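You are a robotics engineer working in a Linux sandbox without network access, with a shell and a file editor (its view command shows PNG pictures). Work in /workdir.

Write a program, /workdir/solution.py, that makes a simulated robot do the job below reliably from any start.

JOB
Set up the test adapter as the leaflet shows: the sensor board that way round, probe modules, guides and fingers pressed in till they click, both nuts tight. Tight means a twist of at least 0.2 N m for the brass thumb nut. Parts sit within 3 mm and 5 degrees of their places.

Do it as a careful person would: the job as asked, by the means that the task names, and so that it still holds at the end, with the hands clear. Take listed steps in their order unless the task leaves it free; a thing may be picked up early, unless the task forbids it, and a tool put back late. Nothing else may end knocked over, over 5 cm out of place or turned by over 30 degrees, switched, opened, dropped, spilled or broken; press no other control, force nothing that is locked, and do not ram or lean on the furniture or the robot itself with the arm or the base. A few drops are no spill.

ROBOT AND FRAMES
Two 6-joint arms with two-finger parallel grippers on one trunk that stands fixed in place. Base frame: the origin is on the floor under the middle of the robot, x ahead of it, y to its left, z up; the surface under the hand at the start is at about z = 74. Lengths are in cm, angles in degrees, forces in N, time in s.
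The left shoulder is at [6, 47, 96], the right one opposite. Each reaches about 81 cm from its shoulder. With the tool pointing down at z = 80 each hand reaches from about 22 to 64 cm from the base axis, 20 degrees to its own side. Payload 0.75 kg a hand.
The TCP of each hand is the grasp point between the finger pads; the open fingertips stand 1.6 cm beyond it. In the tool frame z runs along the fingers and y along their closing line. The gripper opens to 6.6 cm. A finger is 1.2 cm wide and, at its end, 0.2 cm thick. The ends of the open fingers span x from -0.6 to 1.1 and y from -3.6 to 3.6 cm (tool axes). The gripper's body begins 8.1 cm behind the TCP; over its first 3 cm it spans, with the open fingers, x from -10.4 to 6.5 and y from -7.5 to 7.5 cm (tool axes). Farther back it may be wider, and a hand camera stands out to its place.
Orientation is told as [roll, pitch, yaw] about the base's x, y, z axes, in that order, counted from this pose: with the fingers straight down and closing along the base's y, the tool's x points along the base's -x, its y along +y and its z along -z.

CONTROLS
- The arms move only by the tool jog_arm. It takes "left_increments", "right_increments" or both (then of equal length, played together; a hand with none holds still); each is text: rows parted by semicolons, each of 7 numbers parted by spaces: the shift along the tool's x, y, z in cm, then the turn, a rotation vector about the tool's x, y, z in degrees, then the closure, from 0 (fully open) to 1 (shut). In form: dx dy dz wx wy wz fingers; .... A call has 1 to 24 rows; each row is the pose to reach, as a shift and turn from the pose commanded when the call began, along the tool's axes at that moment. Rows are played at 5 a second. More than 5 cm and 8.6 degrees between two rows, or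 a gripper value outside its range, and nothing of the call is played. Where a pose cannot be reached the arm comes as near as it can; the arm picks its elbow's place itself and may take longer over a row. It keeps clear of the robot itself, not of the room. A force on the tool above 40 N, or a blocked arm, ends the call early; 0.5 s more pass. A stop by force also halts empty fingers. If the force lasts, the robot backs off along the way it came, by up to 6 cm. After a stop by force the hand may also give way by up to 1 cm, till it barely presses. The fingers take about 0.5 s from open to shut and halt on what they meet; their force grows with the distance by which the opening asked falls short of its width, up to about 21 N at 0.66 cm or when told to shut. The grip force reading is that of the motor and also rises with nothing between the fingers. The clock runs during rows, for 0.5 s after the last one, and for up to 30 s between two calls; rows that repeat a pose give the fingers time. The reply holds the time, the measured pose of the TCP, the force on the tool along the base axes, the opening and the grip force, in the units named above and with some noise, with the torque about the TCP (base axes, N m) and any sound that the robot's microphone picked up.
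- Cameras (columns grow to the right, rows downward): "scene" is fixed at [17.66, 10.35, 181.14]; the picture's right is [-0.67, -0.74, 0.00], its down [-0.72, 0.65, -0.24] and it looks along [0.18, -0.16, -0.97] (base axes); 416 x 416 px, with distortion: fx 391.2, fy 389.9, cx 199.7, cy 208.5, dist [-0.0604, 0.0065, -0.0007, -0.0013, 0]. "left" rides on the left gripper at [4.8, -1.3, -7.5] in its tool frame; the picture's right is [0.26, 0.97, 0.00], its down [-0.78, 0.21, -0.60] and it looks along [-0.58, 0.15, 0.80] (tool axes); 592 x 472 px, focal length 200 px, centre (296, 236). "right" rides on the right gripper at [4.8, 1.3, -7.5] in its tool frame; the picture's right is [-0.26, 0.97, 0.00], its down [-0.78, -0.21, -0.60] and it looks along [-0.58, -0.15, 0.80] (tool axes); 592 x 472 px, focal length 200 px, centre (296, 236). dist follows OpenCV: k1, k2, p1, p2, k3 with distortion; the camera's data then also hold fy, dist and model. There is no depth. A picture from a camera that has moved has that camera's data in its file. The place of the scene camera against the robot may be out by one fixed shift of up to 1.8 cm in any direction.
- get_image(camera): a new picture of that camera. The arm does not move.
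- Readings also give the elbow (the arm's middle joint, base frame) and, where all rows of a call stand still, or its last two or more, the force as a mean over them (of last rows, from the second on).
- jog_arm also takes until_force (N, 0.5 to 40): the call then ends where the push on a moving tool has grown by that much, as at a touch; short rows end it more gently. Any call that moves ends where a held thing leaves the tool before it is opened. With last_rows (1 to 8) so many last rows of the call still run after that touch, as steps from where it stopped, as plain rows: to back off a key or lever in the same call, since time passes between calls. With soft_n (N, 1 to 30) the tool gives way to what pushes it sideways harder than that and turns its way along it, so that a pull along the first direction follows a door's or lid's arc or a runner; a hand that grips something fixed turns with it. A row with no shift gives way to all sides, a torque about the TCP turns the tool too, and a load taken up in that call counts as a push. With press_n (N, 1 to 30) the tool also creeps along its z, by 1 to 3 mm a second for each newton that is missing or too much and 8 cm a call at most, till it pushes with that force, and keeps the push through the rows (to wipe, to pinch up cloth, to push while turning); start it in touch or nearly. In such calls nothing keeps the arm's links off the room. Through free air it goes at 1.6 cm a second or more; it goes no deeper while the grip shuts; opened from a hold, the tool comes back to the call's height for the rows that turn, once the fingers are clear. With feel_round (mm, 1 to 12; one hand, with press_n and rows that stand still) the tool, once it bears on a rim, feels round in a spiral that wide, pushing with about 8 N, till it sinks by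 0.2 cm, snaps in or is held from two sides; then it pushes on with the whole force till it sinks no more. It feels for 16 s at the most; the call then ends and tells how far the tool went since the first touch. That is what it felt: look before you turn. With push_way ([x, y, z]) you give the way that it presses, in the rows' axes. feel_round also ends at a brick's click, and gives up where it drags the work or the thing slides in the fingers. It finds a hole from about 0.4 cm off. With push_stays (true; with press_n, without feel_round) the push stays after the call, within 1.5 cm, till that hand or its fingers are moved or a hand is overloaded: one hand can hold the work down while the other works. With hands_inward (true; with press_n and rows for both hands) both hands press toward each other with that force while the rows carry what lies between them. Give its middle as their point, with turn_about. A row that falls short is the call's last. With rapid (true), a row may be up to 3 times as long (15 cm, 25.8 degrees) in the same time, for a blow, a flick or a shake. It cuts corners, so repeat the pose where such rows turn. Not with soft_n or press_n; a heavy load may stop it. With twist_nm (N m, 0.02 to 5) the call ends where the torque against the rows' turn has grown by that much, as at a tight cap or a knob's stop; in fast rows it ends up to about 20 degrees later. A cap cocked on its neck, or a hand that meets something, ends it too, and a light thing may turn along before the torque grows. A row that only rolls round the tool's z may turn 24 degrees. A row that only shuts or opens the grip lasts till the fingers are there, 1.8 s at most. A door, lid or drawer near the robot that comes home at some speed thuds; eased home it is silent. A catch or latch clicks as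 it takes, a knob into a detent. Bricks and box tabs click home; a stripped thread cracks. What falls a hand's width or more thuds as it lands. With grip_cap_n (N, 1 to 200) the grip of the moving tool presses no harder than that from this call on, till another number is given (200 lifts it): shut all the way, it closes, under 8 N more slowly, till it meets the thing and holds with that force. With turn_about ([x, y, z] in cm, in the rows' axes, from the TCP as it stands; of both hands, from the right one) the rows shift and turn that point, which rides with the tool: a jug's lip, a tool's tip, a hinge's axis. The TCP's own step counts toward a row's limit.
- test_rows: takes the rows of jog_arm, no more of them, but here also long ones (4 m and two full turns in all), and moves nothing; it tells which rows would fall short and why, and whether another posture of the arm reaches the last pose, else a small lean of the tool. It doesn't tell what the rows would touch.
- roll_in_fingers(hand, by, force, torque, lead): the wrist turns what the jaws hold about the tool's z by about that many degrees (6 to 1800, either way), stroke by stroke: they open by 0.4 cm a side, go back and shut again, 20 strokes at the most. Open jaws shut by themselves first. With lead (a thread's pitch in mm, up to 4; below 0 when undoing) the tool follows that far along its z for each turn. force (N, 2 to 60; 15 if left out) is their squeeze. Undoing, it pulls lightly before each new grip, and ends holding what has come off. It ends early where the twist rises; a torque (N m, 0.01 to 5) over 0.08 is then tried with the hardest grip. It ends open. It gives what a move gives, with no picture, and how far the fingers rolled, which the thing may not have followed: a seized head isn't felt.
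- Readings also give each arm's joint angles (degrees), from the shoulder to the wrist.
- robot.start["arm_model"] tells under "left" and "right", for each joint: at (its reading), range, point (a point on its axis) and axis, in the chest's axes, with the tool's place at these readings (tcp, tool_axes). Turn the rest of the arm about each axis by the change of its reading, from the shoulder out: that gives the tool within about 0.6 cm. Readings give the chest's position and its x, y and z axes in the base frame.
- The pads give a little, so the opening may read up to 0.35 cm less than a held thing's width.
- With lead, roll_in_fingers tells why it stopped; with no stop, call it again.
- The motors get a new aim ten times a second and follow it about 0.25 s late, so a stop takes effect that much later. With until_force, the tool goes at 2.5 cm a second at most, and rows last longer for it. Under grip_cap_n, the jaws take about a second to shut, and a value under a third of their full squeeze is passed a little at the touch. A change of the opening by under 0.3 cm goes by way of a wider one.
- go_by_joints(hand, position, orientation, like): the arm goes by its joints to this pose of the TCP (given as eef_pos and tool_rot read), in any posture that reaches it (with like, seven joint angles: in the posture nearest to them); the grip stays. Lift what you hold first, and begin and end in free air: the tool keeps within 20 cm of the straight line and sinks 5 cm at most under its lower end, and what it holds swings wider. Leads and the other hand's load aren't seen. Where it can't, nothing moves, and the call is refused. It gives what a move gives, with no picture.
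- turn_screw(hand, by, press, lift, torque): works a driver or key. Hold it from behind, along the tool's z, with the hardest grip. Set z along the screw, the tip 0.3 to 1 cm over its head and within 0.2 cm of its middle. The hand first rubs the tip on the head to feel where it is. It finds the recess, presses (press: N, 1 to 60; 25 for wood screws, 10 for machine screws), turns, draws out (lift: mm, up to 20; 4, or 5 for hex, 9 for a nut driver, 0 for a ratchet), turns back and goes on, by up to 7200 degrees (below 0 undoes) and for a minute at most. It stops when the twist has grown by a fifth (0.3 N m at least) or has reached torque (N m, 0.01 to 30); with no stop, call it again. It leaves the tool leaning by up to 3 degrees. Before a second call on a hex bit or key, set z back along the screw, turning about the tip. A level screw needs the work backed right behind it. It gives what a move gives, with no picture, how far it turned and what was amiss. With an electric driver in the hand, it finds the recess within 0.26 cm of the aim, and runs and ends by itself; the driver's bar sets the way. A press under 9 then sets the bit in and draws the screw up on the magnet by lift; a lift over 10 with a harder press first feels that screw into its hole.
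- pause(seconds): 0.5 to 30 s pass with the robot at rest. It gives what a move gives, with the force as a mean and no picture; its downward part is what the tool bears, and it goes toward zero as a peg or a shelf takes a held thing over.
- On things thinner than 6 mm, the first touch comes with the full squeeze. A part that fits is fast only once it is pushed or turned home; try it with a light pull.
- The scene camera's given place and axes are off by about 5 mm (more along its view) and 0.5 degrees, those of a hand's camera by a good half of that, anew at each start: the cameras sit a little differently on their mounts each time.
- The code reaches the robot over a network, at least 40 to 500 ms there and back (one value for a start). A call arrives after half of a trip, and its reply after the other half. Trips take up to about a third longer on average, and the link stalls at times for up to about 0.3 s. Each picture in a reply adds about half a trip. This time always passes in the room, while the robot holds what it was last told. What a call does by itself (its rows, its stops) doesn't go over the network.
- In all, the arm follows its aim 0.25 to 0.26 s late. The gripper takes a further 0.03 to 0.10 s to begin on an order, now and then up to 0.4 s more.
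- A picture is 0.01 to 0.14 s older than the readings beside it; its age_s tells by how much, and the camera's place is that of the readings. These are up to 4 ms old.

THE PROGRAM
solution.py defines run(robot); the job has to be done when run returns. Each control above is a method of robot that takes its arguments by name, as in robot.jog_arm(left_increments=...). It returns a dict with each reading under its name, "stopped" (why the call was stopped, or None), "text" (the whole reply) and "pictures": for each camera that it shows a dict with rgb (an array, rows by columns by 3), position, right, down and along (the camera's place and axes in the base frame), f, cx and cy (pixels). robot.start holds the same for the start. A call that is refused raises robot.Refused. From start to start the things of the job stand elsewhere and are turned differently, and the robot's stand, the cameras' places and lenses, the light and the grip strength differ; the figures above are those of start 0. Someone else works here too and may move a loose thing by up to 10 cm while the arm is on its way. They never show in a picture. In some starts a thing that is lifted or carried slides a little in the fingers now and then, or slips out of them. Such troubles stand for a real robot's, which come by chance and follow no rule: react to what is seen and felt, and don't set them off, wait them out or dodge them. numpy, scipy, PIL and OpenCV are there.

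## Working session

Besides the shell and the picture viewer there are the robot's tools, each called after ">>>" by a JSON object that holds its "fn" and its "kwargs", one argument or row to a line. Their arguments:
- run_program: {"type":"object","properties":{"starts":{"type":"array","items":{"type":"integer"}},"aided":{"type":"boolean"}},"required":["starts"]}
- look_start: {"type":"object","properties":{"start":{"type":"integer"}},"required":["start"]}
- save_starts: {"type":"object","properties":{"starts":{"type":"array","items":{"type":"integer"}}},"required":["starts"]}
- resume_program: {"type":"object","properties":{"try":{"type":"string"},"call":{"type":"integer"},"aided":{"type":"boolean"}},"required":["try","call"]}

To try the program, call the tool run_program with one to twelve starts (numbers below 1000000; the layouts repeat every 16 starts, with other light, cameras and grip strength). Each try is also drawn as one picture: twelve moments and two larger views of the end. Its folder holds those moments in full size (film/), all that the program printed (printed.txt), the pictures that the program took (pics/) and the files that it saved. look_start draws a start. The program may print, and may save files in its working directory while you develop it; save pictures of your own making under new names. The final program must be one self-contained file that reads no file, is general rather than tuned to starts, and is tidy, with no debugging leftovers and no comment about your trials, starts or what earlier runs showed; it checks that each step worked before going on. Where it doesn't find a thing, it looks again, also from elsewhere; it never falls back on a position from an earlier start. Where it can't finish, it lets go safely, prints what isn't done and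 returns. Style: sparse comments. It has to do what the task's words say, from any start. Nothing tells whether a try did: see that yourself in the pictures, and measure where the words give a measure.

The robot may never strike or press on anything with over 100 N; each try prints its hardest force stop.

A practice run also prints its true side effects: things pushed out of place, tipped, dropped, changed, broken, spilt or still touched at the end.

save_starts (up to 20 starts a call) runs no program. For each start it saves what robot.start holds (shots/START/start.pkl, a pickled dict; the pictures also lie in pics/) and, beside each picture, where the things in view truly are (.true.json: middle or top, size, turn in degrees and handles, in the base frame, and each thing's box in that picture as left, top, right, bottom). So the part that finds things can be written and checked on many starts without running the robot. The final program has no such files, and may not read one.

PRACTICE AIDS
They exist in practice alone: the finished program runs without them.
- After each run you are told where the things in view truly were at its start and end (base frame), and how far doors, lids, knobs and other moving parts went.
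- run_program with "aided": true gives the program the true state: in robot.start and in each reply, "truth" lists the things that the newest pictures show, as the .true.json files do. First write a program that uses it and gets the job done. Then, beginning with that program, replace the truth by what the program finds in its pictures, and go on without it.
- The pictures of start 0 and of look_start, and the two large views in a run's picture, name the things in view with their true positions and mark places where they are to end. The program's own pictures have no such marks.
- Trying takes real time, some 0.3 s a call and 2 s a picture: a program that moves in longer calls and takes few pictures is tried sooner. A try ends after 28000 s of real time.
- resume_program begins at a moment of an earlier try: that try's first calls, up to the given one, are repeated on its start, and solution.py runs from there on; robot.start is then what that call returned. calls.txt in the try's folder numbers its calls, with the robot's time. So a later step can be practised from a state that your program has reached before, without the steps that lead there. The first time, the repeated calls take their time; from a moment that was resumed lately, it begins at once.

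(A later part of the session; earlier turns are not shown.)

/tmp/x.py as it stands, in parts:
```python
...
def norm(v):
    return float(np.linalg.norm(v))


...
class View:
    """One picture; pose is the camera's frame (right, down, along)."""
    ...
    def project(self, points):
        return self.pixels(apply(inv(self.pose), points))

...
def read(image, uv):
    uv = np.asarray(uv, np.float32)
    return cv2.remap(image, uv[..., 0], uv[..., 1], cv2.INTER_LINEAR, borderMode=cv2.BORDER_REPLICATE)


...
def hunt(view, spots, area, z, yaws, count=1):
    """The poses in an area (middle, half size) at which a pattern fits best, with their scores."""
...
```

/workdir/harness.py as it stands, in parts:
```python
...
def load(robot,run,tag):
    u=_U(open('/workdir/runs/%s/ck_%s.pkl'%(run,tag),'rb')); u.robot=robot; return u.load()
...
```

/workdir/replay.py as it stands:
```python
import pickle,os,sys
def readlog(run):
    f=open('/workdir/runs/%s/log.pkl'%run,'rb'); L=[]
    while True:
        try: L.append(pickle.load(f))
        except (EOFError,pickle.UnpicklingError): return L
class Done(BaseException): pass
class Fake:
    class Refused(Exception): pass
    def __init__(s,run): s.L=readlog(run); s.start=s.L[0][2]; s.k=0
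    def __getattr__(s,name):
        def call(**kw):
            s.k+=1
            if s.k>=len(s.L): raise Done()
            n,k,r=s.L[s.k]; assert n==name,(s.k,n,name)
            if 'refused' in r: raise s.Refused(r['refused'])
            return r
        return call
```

```bash
cd /workdir && cat src/h_job.py; cat t40.py; cat sm.sh sec.sh
```

```text
# -------------------------------------------------------------------- the job

PROBES = ((0, 0), (0, 0), (-0.12, 0), (0.12, 0), (0, 0.12), (0, -0.12), (-0.24, 0), (0.24, 0), (0, 0.24), (0, -0.24))
NUDGES = ((4, 0), (7, 0), (6, 4), (6, -4), (8, 0))
SHOVES = ((4, 0), (7, 0), (10, 0), (10, -5), (13, 0), (13, 5), (13, -4), (16, 0), (16, 7), (16, -5), (20, 0))
NAIL = np.array([1.0, 0.0, 1.68])
TIGHT = 0.26
ATTEMPTS = 9


class Job(Hands):
    """Carries out the leaflet's steps."""

    def __init__(self, robot):
        super().__init__(robot)
        self.mark = 0

    def clicked(self):
        """Whether the part in work has clicked and not come loose again."""
        return self.heard[self.mark:][-1:] == ['snap']

    def line_up(self, arm, view, seat):
        """The base plate's pose in this view, told by the part that has the seat's hole."""
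        base = self.every(BASE)[0]
        T = self.rig.learn_base(arm, view, BASE.shape, self.in_view(base))
        T = self.rig.base() if T is None else T
        for thing in self.things:
            thing.pose = self.rig.base() @ inv(base.pose) @ thing.pose if thing.done else thing.pose
        base.pose = self.rig.base()
        dbg('  base', between(base.pose, T))
        if seat.host:
            host = self.every(seat.host)[0]
            own = inv(base.pose) @ host.pose
            fit = refine(view, host.kind.shape, T @ own, T @ own, spread(0.1, 0.1, 0.04, 0.15, 0.15, 0.3),
                         self.in_view(host), (4, 3, 2, 2))
            dbg('  host %.2f' % fit.share, between(T @ own, fit.pose))
            T = fit.pose @ inv(own) if fit.share > 0.4 else T
        return T

    def take_aim(self, seat):
        """Measures the held part and its seat in one picture; returns the part's goal."""
        view = self.hold.arm.look()
        goal = self.line_up(self.hold.arm, view, seat) @ self.hold.goal
        self.inspect(view)
        return goal

    def offset(self, goal, point):
        return apply(self.hold.place, point) - apply(goal, point)

    def enter(self, seat, foot, tipped=np.eye(4)):
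        """Pecks with the part's foot till it sinks into its hole; returns the goal and the sideways aim."""
        hold, arm = self.hold, self.hold.arm
        self.go(arm, hold.tool(shifted(self.rig.base() @ hold.goal @ tipped, (seat.entry + 2) * UP)))
        goal, out = self.take_aim(seat), arm.outward(arm.pose)
        for k, probe in enumerate(PROBES):
            aside = probe @ np.array([out, np.cross(UP, out)]) + seat.beyond * unit(arm.pose[:3, 2] * [1, 1, 0])
            T = hold.tool(shifted(goal @ tipped, aside + seat.entry * UP))
            if strain(arm, T) > 4 + strain(arm, goal @ hold.grip.pose) or hold.turned > (8 if hold.grip.cornered else 30):
                raise Halt('the %s has turned too far in the fingers' % seat.kind.name)
            arm.slide(arm.hover(T, apply(hold.pose, foot), 0.6, 0.06) + seat.reach)
            dbg('land', probe, self.offset(goal, foot) - seat.entry * UP, arm.reply[arm.side + '_ft_force'][2], between(goal @ tipped, hold.place)[3:])
            q, on_aim = arm.q, norm((self.offset(goal, foot) - aside)[:2]) < 0.45
            for down, outward in NUDGES:
                if on_aim and self.offset(goal, foot)[2] > seat.entry - seat.depth:
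                    arm.push(q, down, outward, apply(hold.place, foot))
                    on_aim = self.offset(goal, foot)[2] < seat.entry + 0.07 + 0.03 * k
                    dbg('   push', down, outward, self.offset(goal, foot) - seat.entry * UP, arm.reply[arm.side + '_ft_force'][2])
            felt, enough = seat.entry - self.offset(goal, foot)[2], seat.depth / (1 if seat.entry > 1 else 2)
            goal = self.take_aim(seat)
            seen, lean = self.offset(goal, foot), lean_of(inv(goal @ tipped) @ hold.place)
            dbg('   seen', seen - seat.entry * UP, 'lean %.1f' % lean)
            if self.clicked() or min(felt, (seat.entry - seen[2]) / 0.7) > enough and norm(seen[:2]) < 0.45 and lean < 7:
                return goal, seen * [1, 1, 0] / 2
        raise Halt('the %s does not go into its hole' % seat.kind.name)

    def lower(self, seat, goal, aside, height):
        """Leads the held part down its studs or hole, as far as it goes freely."""
        hold, arm = self.hold, self.hold.arm
        start = hold.place[2, 3] - goal[2, 3]
        for h in np.linspace(start, height, int(max(start - height, 0) / 1.6) + 2)[1:]:
            arm.move(hold.tool(shifted(goal, aside + h * UP)), 0.6)
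            dbg('  lower %.2f' % h, gap(goal, hold.place), arm.reply[arm.side + '_ft_force'])
            if hold.place[2, 3] - goal[2, 3] > h + 0.6:
                break
        if hold.place[2, 3] - goal[2, 3] > max(seat.entry - 0.6, height + 0.7):
            raise Halt('the %s jams' % seat.kind.name)

    def bear(self, arm, shoves, travel, keep=3.5):
        """Pushes down, and to and fro, ever harder till it clicks or the hand has sunk that far; then eases off to keep."""
        q, floor = arm.q, arm.pose[2, 3] - travel
        point = apply(arm.pose, PAD)
        for down, outward in shoves:
            if self.clicked() or arm.pose[2, 3] < floor:
                break
            arm.push(q, down, outward, point)
            dbg('   bear', down, outward, apply(arm.pose, PAD) - point, arm.reply[arm.side + '_ft_force'])
        arm.push(arm.q, keep, 0, point)

    def click(self, seat):
        hold = self.hold
        goal, aside = self.enter(seat, -seat.kind.foot * UP)
        if seat.entry > 1.5:
            self.lower(seat, goal, aside, 0.3)
        self.bear(hold.arm, SHOVES, hold.place[2, 3] - goal[2, 3] + 0.6, seat.keep)
        if not self.clicked():
            raise Halt('the %s does not click' % seat.kind.name)

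    def slip_on(self, seat):
        self.lower(seat, *self.enter(seat, np.zeros(3)), seat.release)

    def span(self, seat):
        """Puts a plate on both studs: the hole near the hand first, then the far one."""
        hold, arm = self.hold, self.hold.arm
        side = 1 if apply(hold.grip.pose, PAD - (0, 0, 2))[1] > 0 else -1
        hinge = frame((0, side * STUD, 0))

        def tipped(lift, swing=0.0):
            return hinge @ frame(turn=rz(swing) @ rx(-side * lift)) @ inv(hinge)

        goal, aside = self.enter(seat, hinge[:3, 3], tipped(3))
        bias = 0.0
        for swing in (0, 0, 0.6, -0.6, 1.2, -1.2, 1.8, -1.8):
            arm.move(hold.tool(shifted(goal @ tipped(2.5, swing - bias), aside + (seat.entry - 0.7) * UP)), 0.5)
            arm.move(hold.tool(shifted(goal @ tipped(-0.3, swing - bias), aside + (seat.entry - 0.8) * UP)), 0.5)
            bias += 0.6 * (between(goal, hold.place)[5] - swing)
            goal = self.take_aim(seat)
            dbg('level', swing, '%.2f' % bias, self.offset(goal, hinge[:3, 3]) - seat.entry * UP, self.offset(goal, -hinge[:3, 3]) - seat.entry * UP)
            if self.offset(goal, -hinge[:3, 3])[2] < seat.entry - 0.4:
                return self.lower(seat, goal, aside, seat.release)
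        raise Halt('the %s does not go over the far stud' % seat.kind.name)

    def examine(self, seat):
        """Looks at a part that was let go over its seat; returns its pose in the seat's frame."""
        thing, arm = seat.thing, self.active
        if arm is None or norm(gap(arm.pose, thing.pose)[:2]) > 16:
            arm = self.vantage(thing.pose[:2, 3], 22.0)
        view = arm.look()
        thing.astray = True
        goal = self.line_up(arm, view, seat) @ seat.pose
        goal = min((goal @ turn for turn in thing.kind.turns), key=lambda T: norm(between(T, thing.pose)[3:]))
        tip, turn = (1.5, 0.7) if thing.kind in TOPS else (3.0, 0.01 if thing.kind.round else 3.0)
        top = min(seat.entry + 0.3, gap(goal, thing.pose)[2] + (2.5 if thing.kind in TOPS else 0.9))
        tries = [(goal, 0.2)] + [(shifted(goal, h * UP), 0.35) for h in np.arange(0.5, top, 0.7)]
        if seat.entry < 1:
            tries += [(goal @ frame((0, 0, -0.2), rot(lean)) @ frame(0.7 * UP), 0.2)
                      for lean in ((11, 0, 0), (-11, 0, 0), (22, 0, 0), (-22, 0, 0), (0, 12, 0), (0, -12, 0))]
        fits = [locate(view, thing.kind.shape, T, spread(0.1, 0.1, up, tip, tip, turn), self.placed()) for T, up in tries]
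        fit = max(fits, key=lambda f: min(1.0, f.count / 8) * f.share + 0.07 * (f is fits[0])
                  + 0.2 * colour_match(view, thing, f.pose))
        dbg('examine', ['%.2f' % f.share for f in fits], '%d' % fit.count, 'tint %.2f' % colour_match(view, thing, fit.pose), between(goal, fit.pose), self.heard[self.mark:], snap('examine', view, [(thing.kind.shape, fit.pose)]))
        if fit.share + 0.4 * min(colour_match(view, thing, fit.pose), 0.5) < 0.52:
            seat.filled = False
            raise Halt('the %s is not on its seat' % thing.kind.name)
        thing.pose, thing.astray = fit.pose, False
        return inv(goal) @ fit.pose

    def press(self, seat, spot):
        """Presses on a spot of a part with the shut fingers."""
        thing = seat.thing
        room, point, options = Room(self.placed(thing)), apply(thing.pose, spot), []
        for arm in self.arms:
            for heading in range(-180, 180, 15):
                for tilt in range(15, 48, 4):
                    R = leaning(heading, tilt)
                    T = frame(point - R @ NAIL, R)
                    options.append((max(strain(arm, T), strain(arm, shifted(T, 2 * UP))) + (tilt / 35) ** 4
                                    + (arm is not self.active), arm, T))
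        options = sorted(options, key=lambda option: option[0])[:40]
        cost, arm, T = min(((cost + tightness(*np.subtract(room.clearance(arm.side, shifted(T, -0.4 * UP), 0.0), 0.15)), arm, T)
                            for cost, arm, T in options), key=lambda option: option[0])
        dbg('press', arm.side, '%.2f' % cost, '%.0f %.0f' % (yaw_of(T @ frame(turn=DOWN)), 180 - lean_of(T)))
        if cost == np.inf:
            raise Halt('no finger gets to the %s' % thing.kind.name)
        self.go(arm, shifted(T, 2.2 * UP))
        arm.fingers(0.0)
        self.examine(seat)
        T = shifted(T, apply(thing.pose, spot) - point)
        if norm(apply(thing.pose, spot) - point) < 0.6:
            arm.slide(arm.hover(T, NAIL, 0.7, 0.12) + 0.1)
            dbg('  touch', gap(T, arm.pose), arm.reply[arm.side + '_ft_force'])
            self.bear(arm, SHOVES[:3], 1.6)
        arm.move(shifted(arm.pose, 2 * UP - 1.5 * arm.pose[:3, 2]), 1.0)
        arm.fingers(3.0)

    def finish(self, seat):
        """Checks a part that was let go, and presses it down where it hangs on a stud."""
        kind = seat.kind
        for attempt in range(4):
            off = self.examine(seat)
            if kind is NUT:
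                return self.tighten(seat)
            if seat.way == 'click':
                if self.clicked():
                    return
                break
            ends = [np.array([0, y, TOPS[kind]]) for y in (-7.7, 7.7)] if seat.way == 'span' \
                else [np.array([0.65 * kind.round, 0, skin(kind.shape)[:, 2].max()])]
            high = max(ends, key=lambda spot: apply(off, spot)[2])
            if norm(off[:2, 3]) > 0.5:
                break
            if apply(off, high)[2] - high[2] < 0.25 and lean_of(off) < 4.5 + 3 * (kind not in TOPS):
                return
            if attempt < 3:
                self.press(seat, high)
        seat.filled = False
        raise Halt('the %s does not sit right' % kind.name)

    def tighten(self, seat):
        """Turns the nut down stroke by stroke, till the wrist feels it tight on the bar."""
        nut, room, options = seat.thing, Room(self.placed(seat.thing)), []
        low = self.rig.base() @ seat.pose
        for arm in self.arms:
            ahead = np.degrees(np.arctan2(*(low[:2, 3] - sided(arm.side, frame(SHOULDER))[:2, 3])[::-1]))
            for grip in NUT.rests[0].grips[:7]:
                good = [h for h in ahead + np.arange(-55, 56, 5) if all(
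                    strain(arm, frame(low[:3, 3] + up * UP, rz(h)) @ grip.pose) < 3.5 for up in (-0.2, 1.5))
                    and min(room.clearance(arm.side, frame(low[:3, 3], rz(h)) @ grip.pose, 3.6)) > 0.2]
                if len(good) > 4 and np.ptp(good) < 5 * len(good):
                    options.append((np.ptp(good) - 2.5 * grip.tilt, arm, grip, good[-1], good[0]))
        if not options:
            raise Halt('no hand can turn the nut')
        _, arm, grip, first, last = max(options, key=lambda option: option[0])
        place, heights, twists, peaks = nut.pose[:3, 3].copy(), [], [], []
        dbg('tighten', arm.side, grip.tilt, first, last)

        def arc(start, end, sink):
            path = [arm.q]
            for h in np.linspace(start, end, int(abs(end - start) / 7.2) + 2)[1:]:
                path.append(arm.joints(frame(place - sink * UP, rz(h)) @ grip.pose, path[-1]))
            return path[1:]

        T = frame(place, rz(first)) @ grip.pose
        arm.fingers(3.7, 1)
        self.go(arm, shifted(T, 2.5 * UP))
        for stroke in range(int(4500 / (first - last))):
            stalled = len(heights) > 6 and heights[-6] - place[2] < 0.08
            near = place[2] - low[2, 3] < (0.5 if stalled else 0.27)
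            if stroke % 3 == 0 or near:
                view = arm.look()
                low = self.line_up(arm, view, seat) @ seat.pose
                fit = locate(view, NUT.shape, frame(np.r_[low[:2, 3], place[2]]), spread(0.06, 0.06, 0.15, 0.7, 0.7, 0.01))
                if fit.share > 0.4:
                    place, nut.pose = np.r_[(low[:2, 3] + fit.pose[:2, 3]) / 2, fit.pose[2, 3]], fit.pose
                dbg('stroke', stroke, 'h %.2f share %.2f' % (place[2] - low[2, 3], fit.share), stroke % 9 or snap('nut', view, [(NUT.shape, fit.pose)]))
            if stroke == 0:
                arm.slide(arm.hover(frame(place, rz(first)) @ grip.pose, PAD, 1.5, 0.15))
            heights.append(place[2])
            if len(heights) > 12 and heights[-12] - place[2] < 0.05:
                break
            steps = np.linspace(first, last, int((first - last) / 14) + 2 if near else 2)
            for start, end in zip(steps, steps[1:]):
                arm.follow(arc(start, end, 0.12), 0.0 if start == first else None)
                twists.append(arm.reply[arm.side + '_moment'] @ arm.pose[:3, 2] / arm.pose[2, 2])
            peaks.append(near * (max(twists[1 - len(steps):]) - np.median(twists)))
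            dbg(near and say('    tw', np.array(twists[1 - len(steps):]), 'peak %.2f' % peaks[-1], arm.width))
            if sum(peak > TIGHT for peak in peaks[-3:]) > 1:
                arm.follow([arm.q], 3.7)
                arm.move(shifted(arm.pose, 2 * UP - 2 * arm.pose[:3, 2]), 1.5)
                return
            place[2] -= 0.125 * (first - last) / 360 * (not near)
            arm.follow(arc(last, first, 0.0), 3.7)
        raise Halt('the nut does not get tight')

    def fetch(self, seat):
        """Picks the seat's part up, by way of the table where it needs another hand or grip."""
        if seat.thing is None:
            spare = [thing for thing in self.every(seat.kind) if not thing.done]
            seat.thing = max(spare, key=lambda thing: thing.pose[1, 3] * np.sign(seat.pose[1, 3] + 0.1))
        thing = seat.thing
        for _ in range(6):
            if self.hold is None:
                for lost in (thing.holder, thing):
                    if lost and lost.astray:
                        self.find(lost)
                home = self.rig.base() @ seat.pose
                fitted = norm(gap(home, thing.pose)[:2]) < 1
                self.pick(self.plan(thing, seat), max(3.5, thing.kind.foot * bool(thing.holder) + 1.6,
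                                                      fitted * (seat.entry + 1.5 + gap(thing.pose, home)[2])))
            if self.hold.rest is None:
                return
            self.set_aside() if self.hold.goal is None else self.put_down()
        raise Halt('the %s cannot be brought to its seat' % thing.kind.name)

    def install(self, seat):
        for attempt in range(ATTEMPTS):
            dbg('=====', seat.kind.name, seat.pose[:3, 3], 'attempt', attempt, 'call', self.robot.n)
            try:
                if attempt:
                    self.recover()
                    if self.hold and self.hold.rest is None and self.hold.tries > (not seat.kind.rests[0].steady):
                        self.set_aside()
                if not seat.filled:
                    self.fetch(seat)
                    self.mark, self.hold.tries = len(self.heard), self.hold.tries + 1
                    getattr(self, seat.way)(seat)
                    seat.filled = True
                    self.let_go(self.hold.place)
                self.finish(seat)
                seat.thing.done = True
                if seat.kind is not NUT:
                    seat.thing.pose = min((self.rig.base() @ seat.pose @ turn for turn in seat.kind.turns),
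                                          key=lambda T: norm(between(T, seat.thing.pose)[3:]))
                return
            except (Halt, self.robot.Refused) as why:
                print('%s: %s' % (seat.kind.name, why))
                dbg('HALT', why)
        raise Halt('the %s could not be fitted' % seat.kind.name)

    def withdraw(self):
        """Puts down what is held and takes the hands away."""
        for action in (self.recover, lambda: self.hold and self.set_aside(),
                       lambda: self.active and self.go(self.active, sided(self.active.side, ASIDE))):
            try:
                action()
            except (Halt, self.robot.Refused) as why:
                print(why)


def run(robot):
    job, seats = Job(robot), sum(leaflet_steps(), [])
    try:
        job.survey()
        for seat in seats:
            job.install(seat)
    except (Halt, robot.Refused) as why:
        print('Stopped: %s. Not done: %s.' % (why, ', '.join(
            seat.kind.name for seat in seats if not (seat.thing and seat.thing.done))))
    job.withdraw()
exec(open('dev.py').read())
import json
S=pickle.load(open('scenes.pkl','rb'))
for run in S:
    n=run.split('start')[1]; d=json.load(open(glob.glob('shots/%s/pics/*scene.true.json'%n)[0])); d=d if isinstance(d,list) else d['things']
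    v=View(S[run]); b=hunt(v,BASE.rests[0].spots,WORK_AREA,TABLE,np.arange(-90,90,6))[0]; sh=np.array([58.5,-4.2])-b[1][:2,3]
    out=[]
    for kind,name in ((SHORT_SLEEVE,'short'),(TALL_SLEEVE,'tall')):
        tr=[np.array(t['middle'][:2]) for t in d if t['name'].startswith(name)]
        f=hunt(v,kind.rests[0].spots,WORK_AREA,TABLE,np.arange(0,1),6)
        out.append(' '.join('%.2f%s'%(s,'*' if min(norm(T[:2,3]+sh-t) for t in tr)<2.5 else ' ') for s,T in f))
    print(run,' | '.join(out))
#!/bin/bash
# sm.sh RUN : one line per seat, with halts
for d in runs/$1*; do echo "#### $d"; python3 - $d/out.txt <<'P'
import sys,re
cur=None;out=[]
for l in open(sys.argv[1]):
    l=re.sub(r'\s+',' ',l)
    if l.startswith('====='):
        m=re.match(r'===== (.*) \[.*attempt (\d+) call (\d+)',l); n=''.join(w[:3] for w in m.group(1).split()[:2])
        out.append('| %s@%s%s'%(n,m.group(3),'' if m.group(2)=='0' else '(retry)'))
    elif l.startswith('land'): out.append('.')
    elif l.startswith('level'): out.append('l')
    elif l.startswith('press'): out.append('P')
    elif 'staged' in l: out.append('S')
    elif l.startswith('salvage'): out.append('SALV')
    elif l.startswith('HALT'): out.append('<'+l[5:].strip()+'>')
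    elif '<<' in l:
        for w in ('pop','thud','40 N','out of reach','crack','blocked'):
            if w in l: out.append('!'+w)
    elif l.startswith(('STOPPED','END','REFUSED')): out.append(l)
print(' '.join(out).replace(' .','.'))
P
done
#!/bin/bash
# sec.sh run from_regex [nlines] : filtered log from first match
tr -s ' ' < /workdir/runs/$1/out.txt | grep -v "^ base\|^cpu\|^ open\|^ host" | awk -v p="$2" '$0~p{f=1} f' | head -${3:-60} | cut -c1-${4:-150}
```

```bash
cd /workdir && sed -i "s/t\['middle'\]/t['centre']/" t40.py && python3 t40.py; ls shots; cat dev.py
```

```text
035_start0 0.93* 0.91* 0.87  0.85  0.84  0.85  | 1.00* 1.00* 0.88  0.88  0.88  0.88 
039_start1 0.97* 0.94* 0.89  0.86  0.86  0.86  | 1.00* 1.00* 0.90  0.88  0.86  0.86 
035_start2 0.98* 0.98* 0.88  0.88  0.87  0.87  | 1.00* 1.00* 0.88  0.88  0.87* 0.86 
036_start3 0.86  0.86  0.85  0.86  0.83  0.83  | 1.00* 1.00* 0.90  0.89  0.88  0.88 
039_start4 0.94* 0.95* 0.89  0.89  0.90  0.88  | 1.00* 1.00* 0.89  0.88  0.87  0.86 
036_start5 0.88* 0.88* 0.85  0.87  0.84  0.83  | 1.00* 1.00* 0.91  0.89  0.88  0.88 
039_start6 0.92  0.88  0.87  0.89  0.86  0.87* | 1.00* 1.00* 0.92  0.89  0.88  0.89 
039_start9 0.86  0.84  0.85* 0.83  0.83  0.82  | 1.00* 1.00* 0.89  0.88  0.87  0.87 
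040_start10 0.88* 0.85  0.84  0.84  0.83  0.84  | 1.00* 1.00* 0.89  0.89  0.88  0.88 
040_start11 0.93* 0.91* 0.85  0.84  0.84  0.82  | 1.00* 1.00* 0.94  0.90  0.89  0.88 
040_start12 0.87* 0.83  0.83  0.83* 0.82  0.82  | 1.00* 1.00* 0.89  0.89  0.89  0.89 
040_start13 0.88* 0.87  0.87  0.87  0.84  0.84* | 1.00* 1.00* 0.90  0.89  0.90  0.89 
0
1
10
11
12
13
14
15
2
3
4
5
6
7
8
9
exec(open('/workdir/harness.py').read())
import replay
say=print
def snap(*a,**k): pass
def draw(view,items,s=2,box=None,gam=1,others=()):
    im=view.rgb[:,:,::-1]
    if gam!=1: im=(255*(im/255.)**gam).astype(np.uint8)
    x0,y0,w,h=box or (0,0,im.shape[1],im.shape[0])
    im=cv2.resize(im[y0:y0+h,x0:x0+w],None,fx=s,fy=s,interpolation=cv2.INTER_CUBIC)
    for k,(shape,T) in enumerate(items):
        p,t,w=visible_edges(view,shape,T,others,pitch=3)
        for u in (view.project(apply(T,p))+0.5-[x0,y0])*s-0.5:
            cv2.circle(im,(int(round(u[0]*16)),int(round(u[1]*16))),10,[(0,0,255),(255,0,255),(0,255,255),(255,255,0)][k%4],-1,cv2.LINE_AA,4)
    return im
```

```bash
cd /workdir && cat > t41.py <<'E'
exec(open('dev.py').read())
import json
S=pickle.load(open('scenes.pkl','rb'))
ims=[]
for run in S:
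    n=run.split('start')[1]; d=json.load(open(glob.glob('shots/%s/pics/*scene.true.json'%n)[0])); d=d if isinstance(d,list) else d['things']
    v=View(S[run]); b=hunt(v,BASE.rests[0].spots,WORK_AREA,TABLE,np.arange(-90,90,6))[0]; sh=np.array([58.5,-4.2])-b[1][:2,3]
    tr=[np.array(t['centre']) for t in d if t['name'].startswith('short')]
    print(run,sh,tr)
    for t in tr:
        u=np.rint(v.project(t-np.r_[sh,0])).astype(int)
        im=np.pad(v.rgb[:,:,::-1],((20,20),(20,20),(0,0)))[u[1]:u[1]+40,u[0]:u[0]+40]
        im=cv2.resize(im,None,fx=4,fy=4,interpolation=cv2.INTER_NEAREST); cv2.putText(im,n,(2,14),0,.5,(0,0,255),1); ims.append(im)
while len(ims)%6: ims.append(ims[0]*0)
cv2.imwrite('v/a.png',np.vstack([np.hstack(ims[i:i+6]) for i in range(0,len(ims),6)]))
E
python3 t41.py; python3 - <<'E'
import json,glob
for n in range(16):
    d=json.load(open(glob.glob('/workdir/shots/%s/pics/*scene.true.json'%n)[0])); d=d if isinstance(d,list) else d['things']
    print(n,[(t['name'][:5],[round(x) for x in t['centre'][:2]]) for t in d if 'sleeve' in t['name'] or 'nut' in t['name']])
E
```

```text
035_start0 [0.2  1.92] [array([ 43.7, -11.7,  74.9]), array([50. ,  2.5, 74.9])]
039_start1 [0.92 0.54] [array([43.1, -0.3, 74.9]), array([49.7, -2.2, 74.9])]
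035_start2 [ 0.26 -0.  ] [array([ 49.9, -11.7,  74.9]), array([45.7,  6.2, 74.9])]
036_start3 [0.38 0.48] [array([ 42.8, -10.3,  74.9]), array([44.1, -3.5, 74.9])]
039_start4 [-2.14  0.36] [array([46.4,  4.3, 74.9]), array([50.5, -8.8, 74.9])]
036_start5 [ 0.08 -0.18] [array([49.5,  0.9, 74.9]), array([45.2, -0.1, 74.9])]
039_start6 [0.2 1.5] [array([43.3,  1.5, 74.9]), array([50.4, -2.1, 74.9])]
039_start9 [-0.4  -0.66] [array([ 45.5, -11.3,  74.9]), array([46. ,  3.4, 74.9])]
040_start10 [-0.58  0.6 ] [array([53.6, 11.4, 74.9]), array([ 54.2, -18.9,  74.9])]
040_start11 [-1.3 -0.9] [array([47.1, -0.1, 74.9]), array([ 47.8, -12.5,  74.9])]
040_start12 [-1.84  1.86] [array([50.5, -7. , 74.9]), array([50.5,  0.3, 74.9])]
040_start13 [0.98 0.12] [array([46.4,  1.1, 74.9]), array([48.1, -3.9, 74.9])]
0 [('short', [44, -12]), ('tall ', [44, 0]), ('short', [50, 2]), ('tall ', [40, -8]), ('brass', [63, -40])]
1 [('short', [43, 0]), ('tall ', [44, 4]), ('short', [50, -2]), ('tall ', [44, -13]), ('brass', [64, -37])]
2 [('short', [50, -12]), ('tall ', [40, -3]), ('short', [46, 6]), ('tall ', [57, -21]), ('brass', [56, -32])]
3 [('short', [43, -10]), ('tall ', [51, 0]), ('short', [44, -4]), ('tall ', [39, -6]), ('brass', [71, -36])]
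4 [('short', [46, 4]), ('tall ', [58, 12]), ('short', [50, -9]), ('tall ', [44, -14]), ('brass', [58, -29])]
5 [('short', [50, 1]), ('tall ', [52, 9]), ('short', [45, 0]), ('tall ', [47, -13]), ('brass', [68, -37])]
6 [('short', [43, 2]), ('tall ', [48, 7]), ('short', [50, -2]), ('tall ', [40, -5]), ('brass', [73, -34])]
7 [('short', [49, -12]), ('tall ', [42, -9]), ('short', [49, 6]), ('tall ', [48, -18]), ('brass', [59, -27])]
8 [('short', [45, -13]), ('tall ', [42, -3]), ('short', [52, -18]), ('tall ', [47, -19]), ('brass', [70, -42])]
9 [('short', [46, -11]), ('tall ', [51, 3]), ('short', [46, 3]), ('tall ', [57, -21]), ('brass', [57, -31])]
10 [('short', [54, 11]), ('tall ', [47, 8]), ('short', [54, -19]), ('tall ', [51, -2]), ('brass', [75, -31])]
11 [('short', [47, 0]), ('tall ', [50, 7]), ('short', [48, -12]), ('tall ', [42, -14]), ('brass', [70, -38])]
12 [('short', [50, -7]), ('tall ', [42, 6]), ('short', [50, 0]), ('tall ', [39, -2]), ('brass', [76, -38])]
13 [('short', [46, 1]), ('tall ', [46, 8]), ('short', [48, -4]), ('tall ', [50, -12]), ('brass', [64, -38])]
14 [('short', [44, -1]), ('tall ', [43, -5]), ('short', [49, -13]), ('tall ', [47, -18]), ('brass', [63, -38])]
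15 [('short', [43, -2]), ('tall ', [42, 4]), ('short', [47, -6]), ('tall ', [51, -3]), ('brass', [67, -41])]
```

View /workdir/v/a.png

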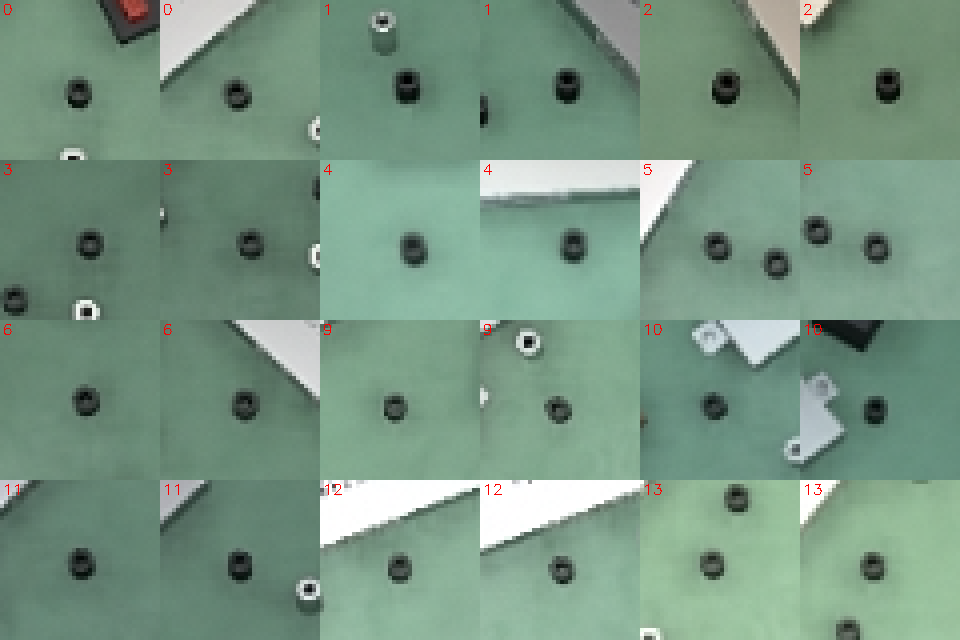

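```bash
cd /workdir && cat > t40.py <<'E'
exec(open('dev.py').read())
import json
S=pickle.load(open('scenes.pkl','rb'))
for run in ('041_start15','041_start7','041_start8','041_start14'):
    try:
        L=replay.readlog(run); S[run]=[r['pictures']['scene'] for n,kw,r in L if n=='get_image' and kw['camera']=='scene'][0]
    except Exception as e: print(run,e)
pickle.dump(S,open('scenes.pkl','wb'))
for run in S:
    n=run.split('start')[1]; d=json.load(open(glob.glob('shots/%s/pics/*scene.true.json'%n)[0])); d=d if isinstance(d,list) else d['things']
    v=View(S[run]); b=hunt(v,BASE.rests[0].spots,WORK_AREA,TABLE,np.arange(-90,90,6))[0]; sh=np.array([58.5,-4.2])-b[1][:2,3]
    out=[]
    for kind,name in ((SHORT_SLEEVE,'short'),(TALL_SLEEVE,'tall')):
        tr=[np.array(t['centre'][:2]) for t in d if t['name'].startswith(name)]
        f=hunt(v,kind.rests[0].spots+[('mat',rim((0,0),np.full(2,4.0),1.0),4.0)],WORK_AREA,TABLE,np.arange(0,1),5)
        out.append(' '.join('%.2f%s'%(s,'*' if min(norm(T[:2,3]+sh-t) for t in tr)<2.5 else ' ') for s,T in f))
    print(run,' | '.join(out))
E
python3 t40.py
```

```text
035_start0 0.97* 0.96* 0.78  0.76  0.75  | 1.00* 1.00* 0.86  0.84  0.83 
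039_start1 0.99* 0.97* 0.78  0.75  0.72  | 1.00* 0.97* 0.84  0.84  0.83 
035_start2 0.99* 0.99* 0.73  0.72  0.72  | 1.00* 1.00* 0.81  0.79  0.79 
036_start3 0.93* 0.91* 0.74  0.72  0.72  | 1.00* 1.00* 0.88  0.83  0.83 
039_start4 0.97* 0.98* 0.75  0.75  0.74  | 1.00* 1.00* 0.83  0.81  0.79 
036_start5 0.94* 0.94* 0.76  0.73  0.74  | 1.00* 1.00* 0.86  0.85  0.83 
039_start6 0.94* 0.94* 0.76  0.74  0.74  | 1.00* 1.00* 0.91  0.91  0.82 
039_start9 0.93* 0.90* 0.76  0.75  0.74  | 1.00* 1.00* 0.83  0.82  0.82 
040_start10 0.95* 0.88* 0.74  0.72  0.72  | 1.00* 1.00* 0.83  0.82  0.81 
040_start11 0.97* 0.96* 0.76  0.75  0.72  | 1.00* 1.00* 0.87  0.84  0.81 
040_start12 0.94* 0.92* 0.74  0.73  0.73  | 1.00* 1.00* 0.88  0.85  0.82 
040_start13 0.95* 0.92* 0.73  0.72  0.74  | 1.00* 1.00* 0.85  0.83  0.85 
041_start15 0.96* 0.96* 0.74  0.73  0.73  | 1.00* 1.00* 0.87  0.85  0.83 
041_start7 0.96* 0.95* 0.75  0.73  0.73  | 1.00* 1.00* 0.81  0.76  0.76 
041_start8 0.98* 0.95* 0.75  0.73  0.73  | 1.00* 1.00* 0.83  0.82  0.80 
041_start14 0.98* 0.97* 0.74  0.74  0.73  | 1.00* 1.00* 0.82  0.83  0.81 
```

```bash
cd /workdir && cat > t42.py <<'E'
exec(open('dev.py').read())
import os
for run in sorted(os.listdir('runs')):
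    if not run.startswith(('041','040')): continue
    try: L=replay.readlog(run)
    except Exception as e: print(run,'nolog'); continue
    print(run,len(L),[(k,n[:3],r.get('heard')) for k,(n,kw,r) in enumerate(L) if r.get('heard') and (n!='jog_arm' or 'snap' not in str(r.get('heard')))], [k for k,(n,kw,r) in enumerate(L) if n=='get_image' and 'heard' in r['text']])
L=replay.readlog('041_start8')
print([r for n,kw,r in L if n=='get_image'][3]['text'])
E
python3 t42.py; ls -la runs/041_start8 | head -20
```

```text
040_start10 100 [] []
040_start11 298 [] []
040_start12 870 [] []
040_start13 49 [] []
041_start10 950 [] []
041_start11 842 [] []
041_start13 72 [] []
041_start14 880 [] []
041_start15 78 [] []
041_start2 995 [(418, 'jog', 'pop'), (497, 'jog', 'pop')] []
041_start7 276 [] []
041_start8 926 [(369, 'jog', 'pop')] []
taken
total 195832
drwxr-xr-x  5 agent agent      4096 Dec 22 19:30 .
drwxr-xr-x 73 agent agent      4096 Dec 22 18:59 ..
-rw-r--r--  1 agent agent     19082 Jan  1  1970 calls.txt
-rw-r--r--  1 agent agent   2793215 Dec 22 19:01 ck_s0.pkl
-rw-r--r--  1 agent agent   2793225 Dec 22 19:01 ck_s1.pkl
-rw-r--r--  1 agent agent   2793281 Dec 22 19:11 ck_s10.pkl
-rw-r--r--  1 agent agent   2793278 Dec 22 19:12 ck_s11.pkl
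-rw-r--r--  1 agent agent   2793278 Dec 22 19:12 ck_s12.pkl
-rw-r--r--  1 agent agent   2793289 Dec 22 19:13 ck_s13.pkl
-rw-r--r--  1 agent agent   2793461 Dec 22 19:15 ck_s14.pkl
-rw-r--r--  1 agent agent   2793277 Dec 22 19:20 ck_s15.pkl
-rw-r--r--  1 agent agent   2793289 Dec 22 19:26 ck_s16.pkl
-rw-r--r--  1 agent agent   2793294 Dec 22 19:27 ck_s17.pkl
-rw-r--r--  1 agent agent   2793300 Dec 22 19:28 ck_s18.pkl
-rw-r--r--  1 agent agent   2793306 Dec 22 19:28 ck_s19.pkl
-rw-r--r--  1 agent agent   2793230 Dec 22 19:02 ck_s2.pkl
-rw-r--r--  1 agent agent   2793234 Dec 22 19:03 ck_s3.pkl
-rw-r--r--  1 agent agent   2793244 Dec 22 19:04 ck_s4.pkl
-rw-r--r--  1 agent agent   2793248 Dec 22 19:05 ck_s5.pkl
```

```bash
cd /workdir && cat > t42.py <<'E'
exec(open('dev.py').read())
L=replay.readlog('041_start8')
print([r for n,kw,r in L if n=='get_image'][3].keys())
for k in range(345,372):
    n,kw,r=L[k]
    s='left' if 'left_increments' in kw else 'right'
    print(k,n,r.get('t'),r.get('heard'),r.get(s+'_eef_pos'),r.get(s+'_ft_force'),r.get(s+'_width'))
print([(k,r['heard']) for k,(n,kw,r) in enumerate(L) if r.get('heard')])
E
python3 t42.py; ./sec.sh 041_start8 "===== guide" 75 170; df -h /workdir | tail -1
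```

```text
dict_keys(['stopped', 'text', 'taken', 'pictures'])
345 jog_arm 652.8 None [58.7, 3.66, 81.99] [-3.7, 1.2, 8.2] 3.27
346 jog_arm 654.0 None [58.71, 3.65, 81.98] [6.8, -5.1, 9.2] 3.27
347 jog_arm 655.3 None [58.71, 3.64, 82.0] [-6.2, 2.9, 8.9] 3.27
348 jog_arm 656.5 None [58.66, 3.66, 81.98] [-0.7, -0.5, 10.5] 3.27
349 jog_arm 657.7 None [58.63, 3.68, 81.97] [0.6, 0.2, 11.7] 3.27
350 get_image None None None None None
351 jog_arm 660.3 None [58.44, 3.45, 83.58] [0.3, -0.8, -4.9] 3.27
352 jog_arm 662.1 None [58.63, 3.62, 82.65] [2.6, -1.4, 2.9] 3.27
353 jog_arm 663.7 None [58.59, 3.6, 81.9] [-4.2, 2.6, 5.1] 3.27
354 jog_arm 664.9 None [58.61, 3.67, 81.52] [-9.1, 5.0, 6.0] 3.27
355 get_image None None None None None
356 jog_arm 666.9 None [58.65, 3.64, 81.43] [-0.5, 0.0, 5.9] 3.27
357 jog_arm 668.0 None [58.65, 3.65, 81.41] [-5.1, 2.8, 10.3] 3.27
358 jog_arm 669.3 None [58.66, 3.65, 81.4] [9.3, -6.5, 13.4] 3.27
359 jog_arm 670.5 None [58.65, 3.65, 81.41] [0.2, -3.3, 12.4] 3.27
360 jog_arm 671.7 None [58.66, 3.64, 81.4] [9.5, -5.4, 14.5] 3.27
361 jog_arm 672.9 None [58.67, 3.63, 81.38] [3.3, -2.3, 17.1] 3.27
362 jog_arm 674.1 None [58.65, 3.65, 81.39] [6.1, -5.6, 15.7] 3.27
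363 jog_arm 675.3 None [58.65, 3.65, 81.39] [14.2, -10.8, 16.0] 3.27
364 jog_arm 676.5 None [58.66, 3.64, 81.38] [-7.6, 4.3, 17.7] 3.27
365 jog_arm 677.7 None [58.64, 3.64, 81.34] [18.9, -13.8, 16.9] 3.27
366 jog_arm 678.9 None [58.65, 3.71, 81.29] [12.8, -9.7, 20.8] 3.27
367 jog_arm 680.2 None [58.68, 3.63, 81.31] [-2.1, 1.8, 7.3] 3.27
368 pause 682.0 None [24.17, -56.05, 100.29] [0.2, 0.8, -0.2] 4.62
369 jog_arm 684.9 pop [58.67, 3.57, 88.87] [0.8, -0.2, -5.2] 3.27
370 get_image None None None None None
371 jog_arm 691.7 None [38.43, 16.34, 79.2] [-3.8, 3.3, 4.4] 3.27
[(50, 'snap'), (80, 'snap'), (115, 'snap'), (150, 'snap'), (177, 'snap'), (202, 'snap'), (306, 'snap'), (369, 'pop'), (402, 'snap'), (861, 'snap'), (886, 'snap'), (918, 'snap')]
===== guide [ 0. -6.83 2.6 ] attempt 0 call 286
plan guide direct 2.55 ('right', 69.6, 23)
go left [ 24. 56. 100.] floor 81.0 least 1.00 wanted 0.90 25
go right [ 42.04 -40.81 81.34] floor 81.0 least 1.00 wanted 0.90 17
sight guide share 0.84 n 178 tint 1.00 [-0.01 -0.03 -0. 0.02 -0.04 0.2 ] #59
 hover [0.08 0.02 1.95] slant 0.11 3.1
grip 3.26 of 3.39 [ 0.14 0.09 -0.01] [ 0.09 -0.02 -0.08 -0.12 -0.35 -0.26]
 held 0.69 0.69 n 46 [-0.08 0.01 -0.03 0.19 -1.02 0.5 ] 3.26 #60
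go right [ 58.11 -11.04 83.44] floor 86.0 least 0.58 wanted 0.48 21
 held 0.75 0.75 n 50 [-0.07 0.01 -0.03 0.11 -0.4 0.27] 3.26 #61
 hover [-0.13 -0.09 0.33] slant 0.00 2.5
 hover [ 0.04 -0.01 0.58] slant 0.00 2.6
land (0, 0) [-0.04 -0.05 -0.09] 3.7 [ 0.06 0.15 -0.28]
 push 4 0 [-0.05 -0.03 -0.18] 5.7
 << 306 jog_arm None heard: snap
 push 7 0 [-0. -0.08 -0.59] 4.9
 held 0.78 0.78 n 26 [-0.08 -0.01 -0.03 -0.12 -0.67 -0.25] 3.26 #62
 seen [ 0.04 -0.01 -0.56] lean 0.4
 release 4.19 4.20 [-0.03 -0.09 -0.17 -0.03 0.1 -0.05]
examine ['0.80', '0.81', '0.64', '0.61', '0.53', '0.36', '0.64', '0.73'] 22 tint 1.00 [ 0.01 0.01 0.04 0.4 -0.39 0.71] ['snap'] #63
CHECKPOINT s9 call 311 t 581.6
===== guide [0. 6.83 2.6 ] attempt 0 call 311
plan guide direct 5.40 ('right', 69.6, 51)
 staged 0 right 90 15 0 [ 42.2 -10. 74.6] 0
go right [ 44.12 -36.3 81.32] floor 81.0 least 0.96 wanted 0.90 15
sight guide share 0.88 n 123 tint 1.00 [ 0.05 -0.06 -0.02 -0.02 0. 0.35] #64
 hover [0.06 0.02 1.82] slant 0.08 2.9
grip 3.09 of 3.20 [0.08 0.03 0.12] [ 0.07 -0.04 0.05 0.31 -0.25 -0.04]
 held 0.71 0.71 n 39 [-0.03 0.01 0.07 -0.01 -0.72 0.01] 3.09 #65
go right [42.21 -9.88 79.25] floor 81.0 least 2.70 wanted 1.00 15
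 held 0.66 0.66 n 37 [-0.03 0.01 0.07 -0. -1.53 0.01] 3.09 #66
 hover [-0.03 -0.09 0.73] slant 0.09 2.5
put [ 0.03 0.09 -0.03 0.07 -0.04 -0.02] [0.7, 0.5, 3.3]
 release 4.60 4.62 [-0.05 -0.06 -0.22 -0.14 0.2 -0.36]
plan guide direct 2.12 ('left', -69.6, 39)
go right [ 24. -56. 100.] floor 81.0 least 1.00 wanted 0.90 22
go left [42.02 -9.69 80.73] floor 81.0 least 1.00 wanted 0.90 28
sight guide share 0.85 n 49 tint 1.00 [-0.11 0.05 0.01 -0.01 -0.01 0.18] #67
 hover [-0.08 0.03 1.63] slant 0.14 3.1
grip 3.27 of 3.39 [-0.05 0.07 0.09] [-0.01 0.14 0.02 0.02 0.17 0.33]
 held 0.68 0.68 n 41 [-0.16 0. 0.08 0.19 -0.12 0.23] 3.27 #68
go left [57.92 3.26 83.49] floor 83.5 least 0.49 wanted 0.39 13
 held 0.76 0.76 n 36 [-0.17 -0. 0.09 -0.01 -1.79 -0.02] 3.27 #69
 hover [-0.02 0.05 0.47] slant 0.05 3.4
land (0, 0) [0.1 0.1 0.07] 4.1 [ 0.03 -0.04 0.47]
 push 4 0 [0.11 0.09 0.03] 8.2
 push 7 0 [0.13 0.09 0.02] 9.2
 push 6 4 [0.13 0.07 0.03] 8.9
 push 6 -4 [0.08 0.1 0.02] 10.5
 push 8 0 [0.04 0.13 0.01] 11.7
 held 0.76 0.76 n 32 [-0.14 0. 0.08 0.22 0.11 0.27] 3.27 #70
 seen [-0.01 0.28 -0.07] lean 2.2
 hover [-0.01 0.03 0.68] slant 0.06 2.9
land (0, 0) [-0.04 -0.03 -0.07] 5.1 [-0.03 -0.15 0.28]
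 push 4 0 [-0.03 0.04 -0.45] 6.0
 held 0.87 0.87 n 35 [-0.15 0.01 0.08 0.44 0.16 0.54] 3.27 #71
 seen [-0.01 0.04 -0.53] lean 0.2
 bear 4 0 [ 0.06 -0.08 -0.03] [-0.5, 0.0, 5.9]
 bear 7 0 [ 0.05 -0.07 -0.06] [-5.1, 2.8, 10.3]
 bear 10 0 [ 0.07 -0.08 -0.06] [9.3, -6.5, 13.4]
 bear 10 -5 [ 0.05 -0.06 -0.06] [0.2, -3.3, 12.4]
 bear 13 0 [ 0.07 -0.08 -0.06] [9.5, -5.4, 14.5]
 bear 13 5 [ 0.08 -0.1 -0.08] [3.3, -2.3, 17.1]
 bear 13 -4 [ 0.05 -0.07 -0.07] [6.1, -5.6, 15.7]
 bear 16 0 [ 0.06 -0.08 -0.07] [14.2, -10.8, 16.0]
 bear 16 7 [ 0.07 -0.08 -0.09] [-7.6, 4.3, 17.7]
 bear 16 -5 [ 0.05 -0.08 -0.12] [18.9, -13.8, 16.9]
 bear 20 0 [ 0.06 -0.01 -0.17] [12.8, -9.7, 20.8]
HALT the guide does not click
===== guide [0. 6.83 2.6 ] attempt 1 call 367
 << 369 jog_arm None heard: pop
 held 0.73 0.73 n 44 [-0.26 0. 0.04 0.53 -0.63 0.65] 3.27 #72
go left [37.57 15.6 79.1 ] floor 86.0 least 1.31 wanted 1.00 21
 held 0.75 0.75 n 45 [-0.27 -0. 0.03 0.1 -1.49 0.13] 3.27 #73
 hover [-0.03 -0.04 0.87] slant 0.22 2.9
/dev/vda        252G  6.4G   75G   8% /
```

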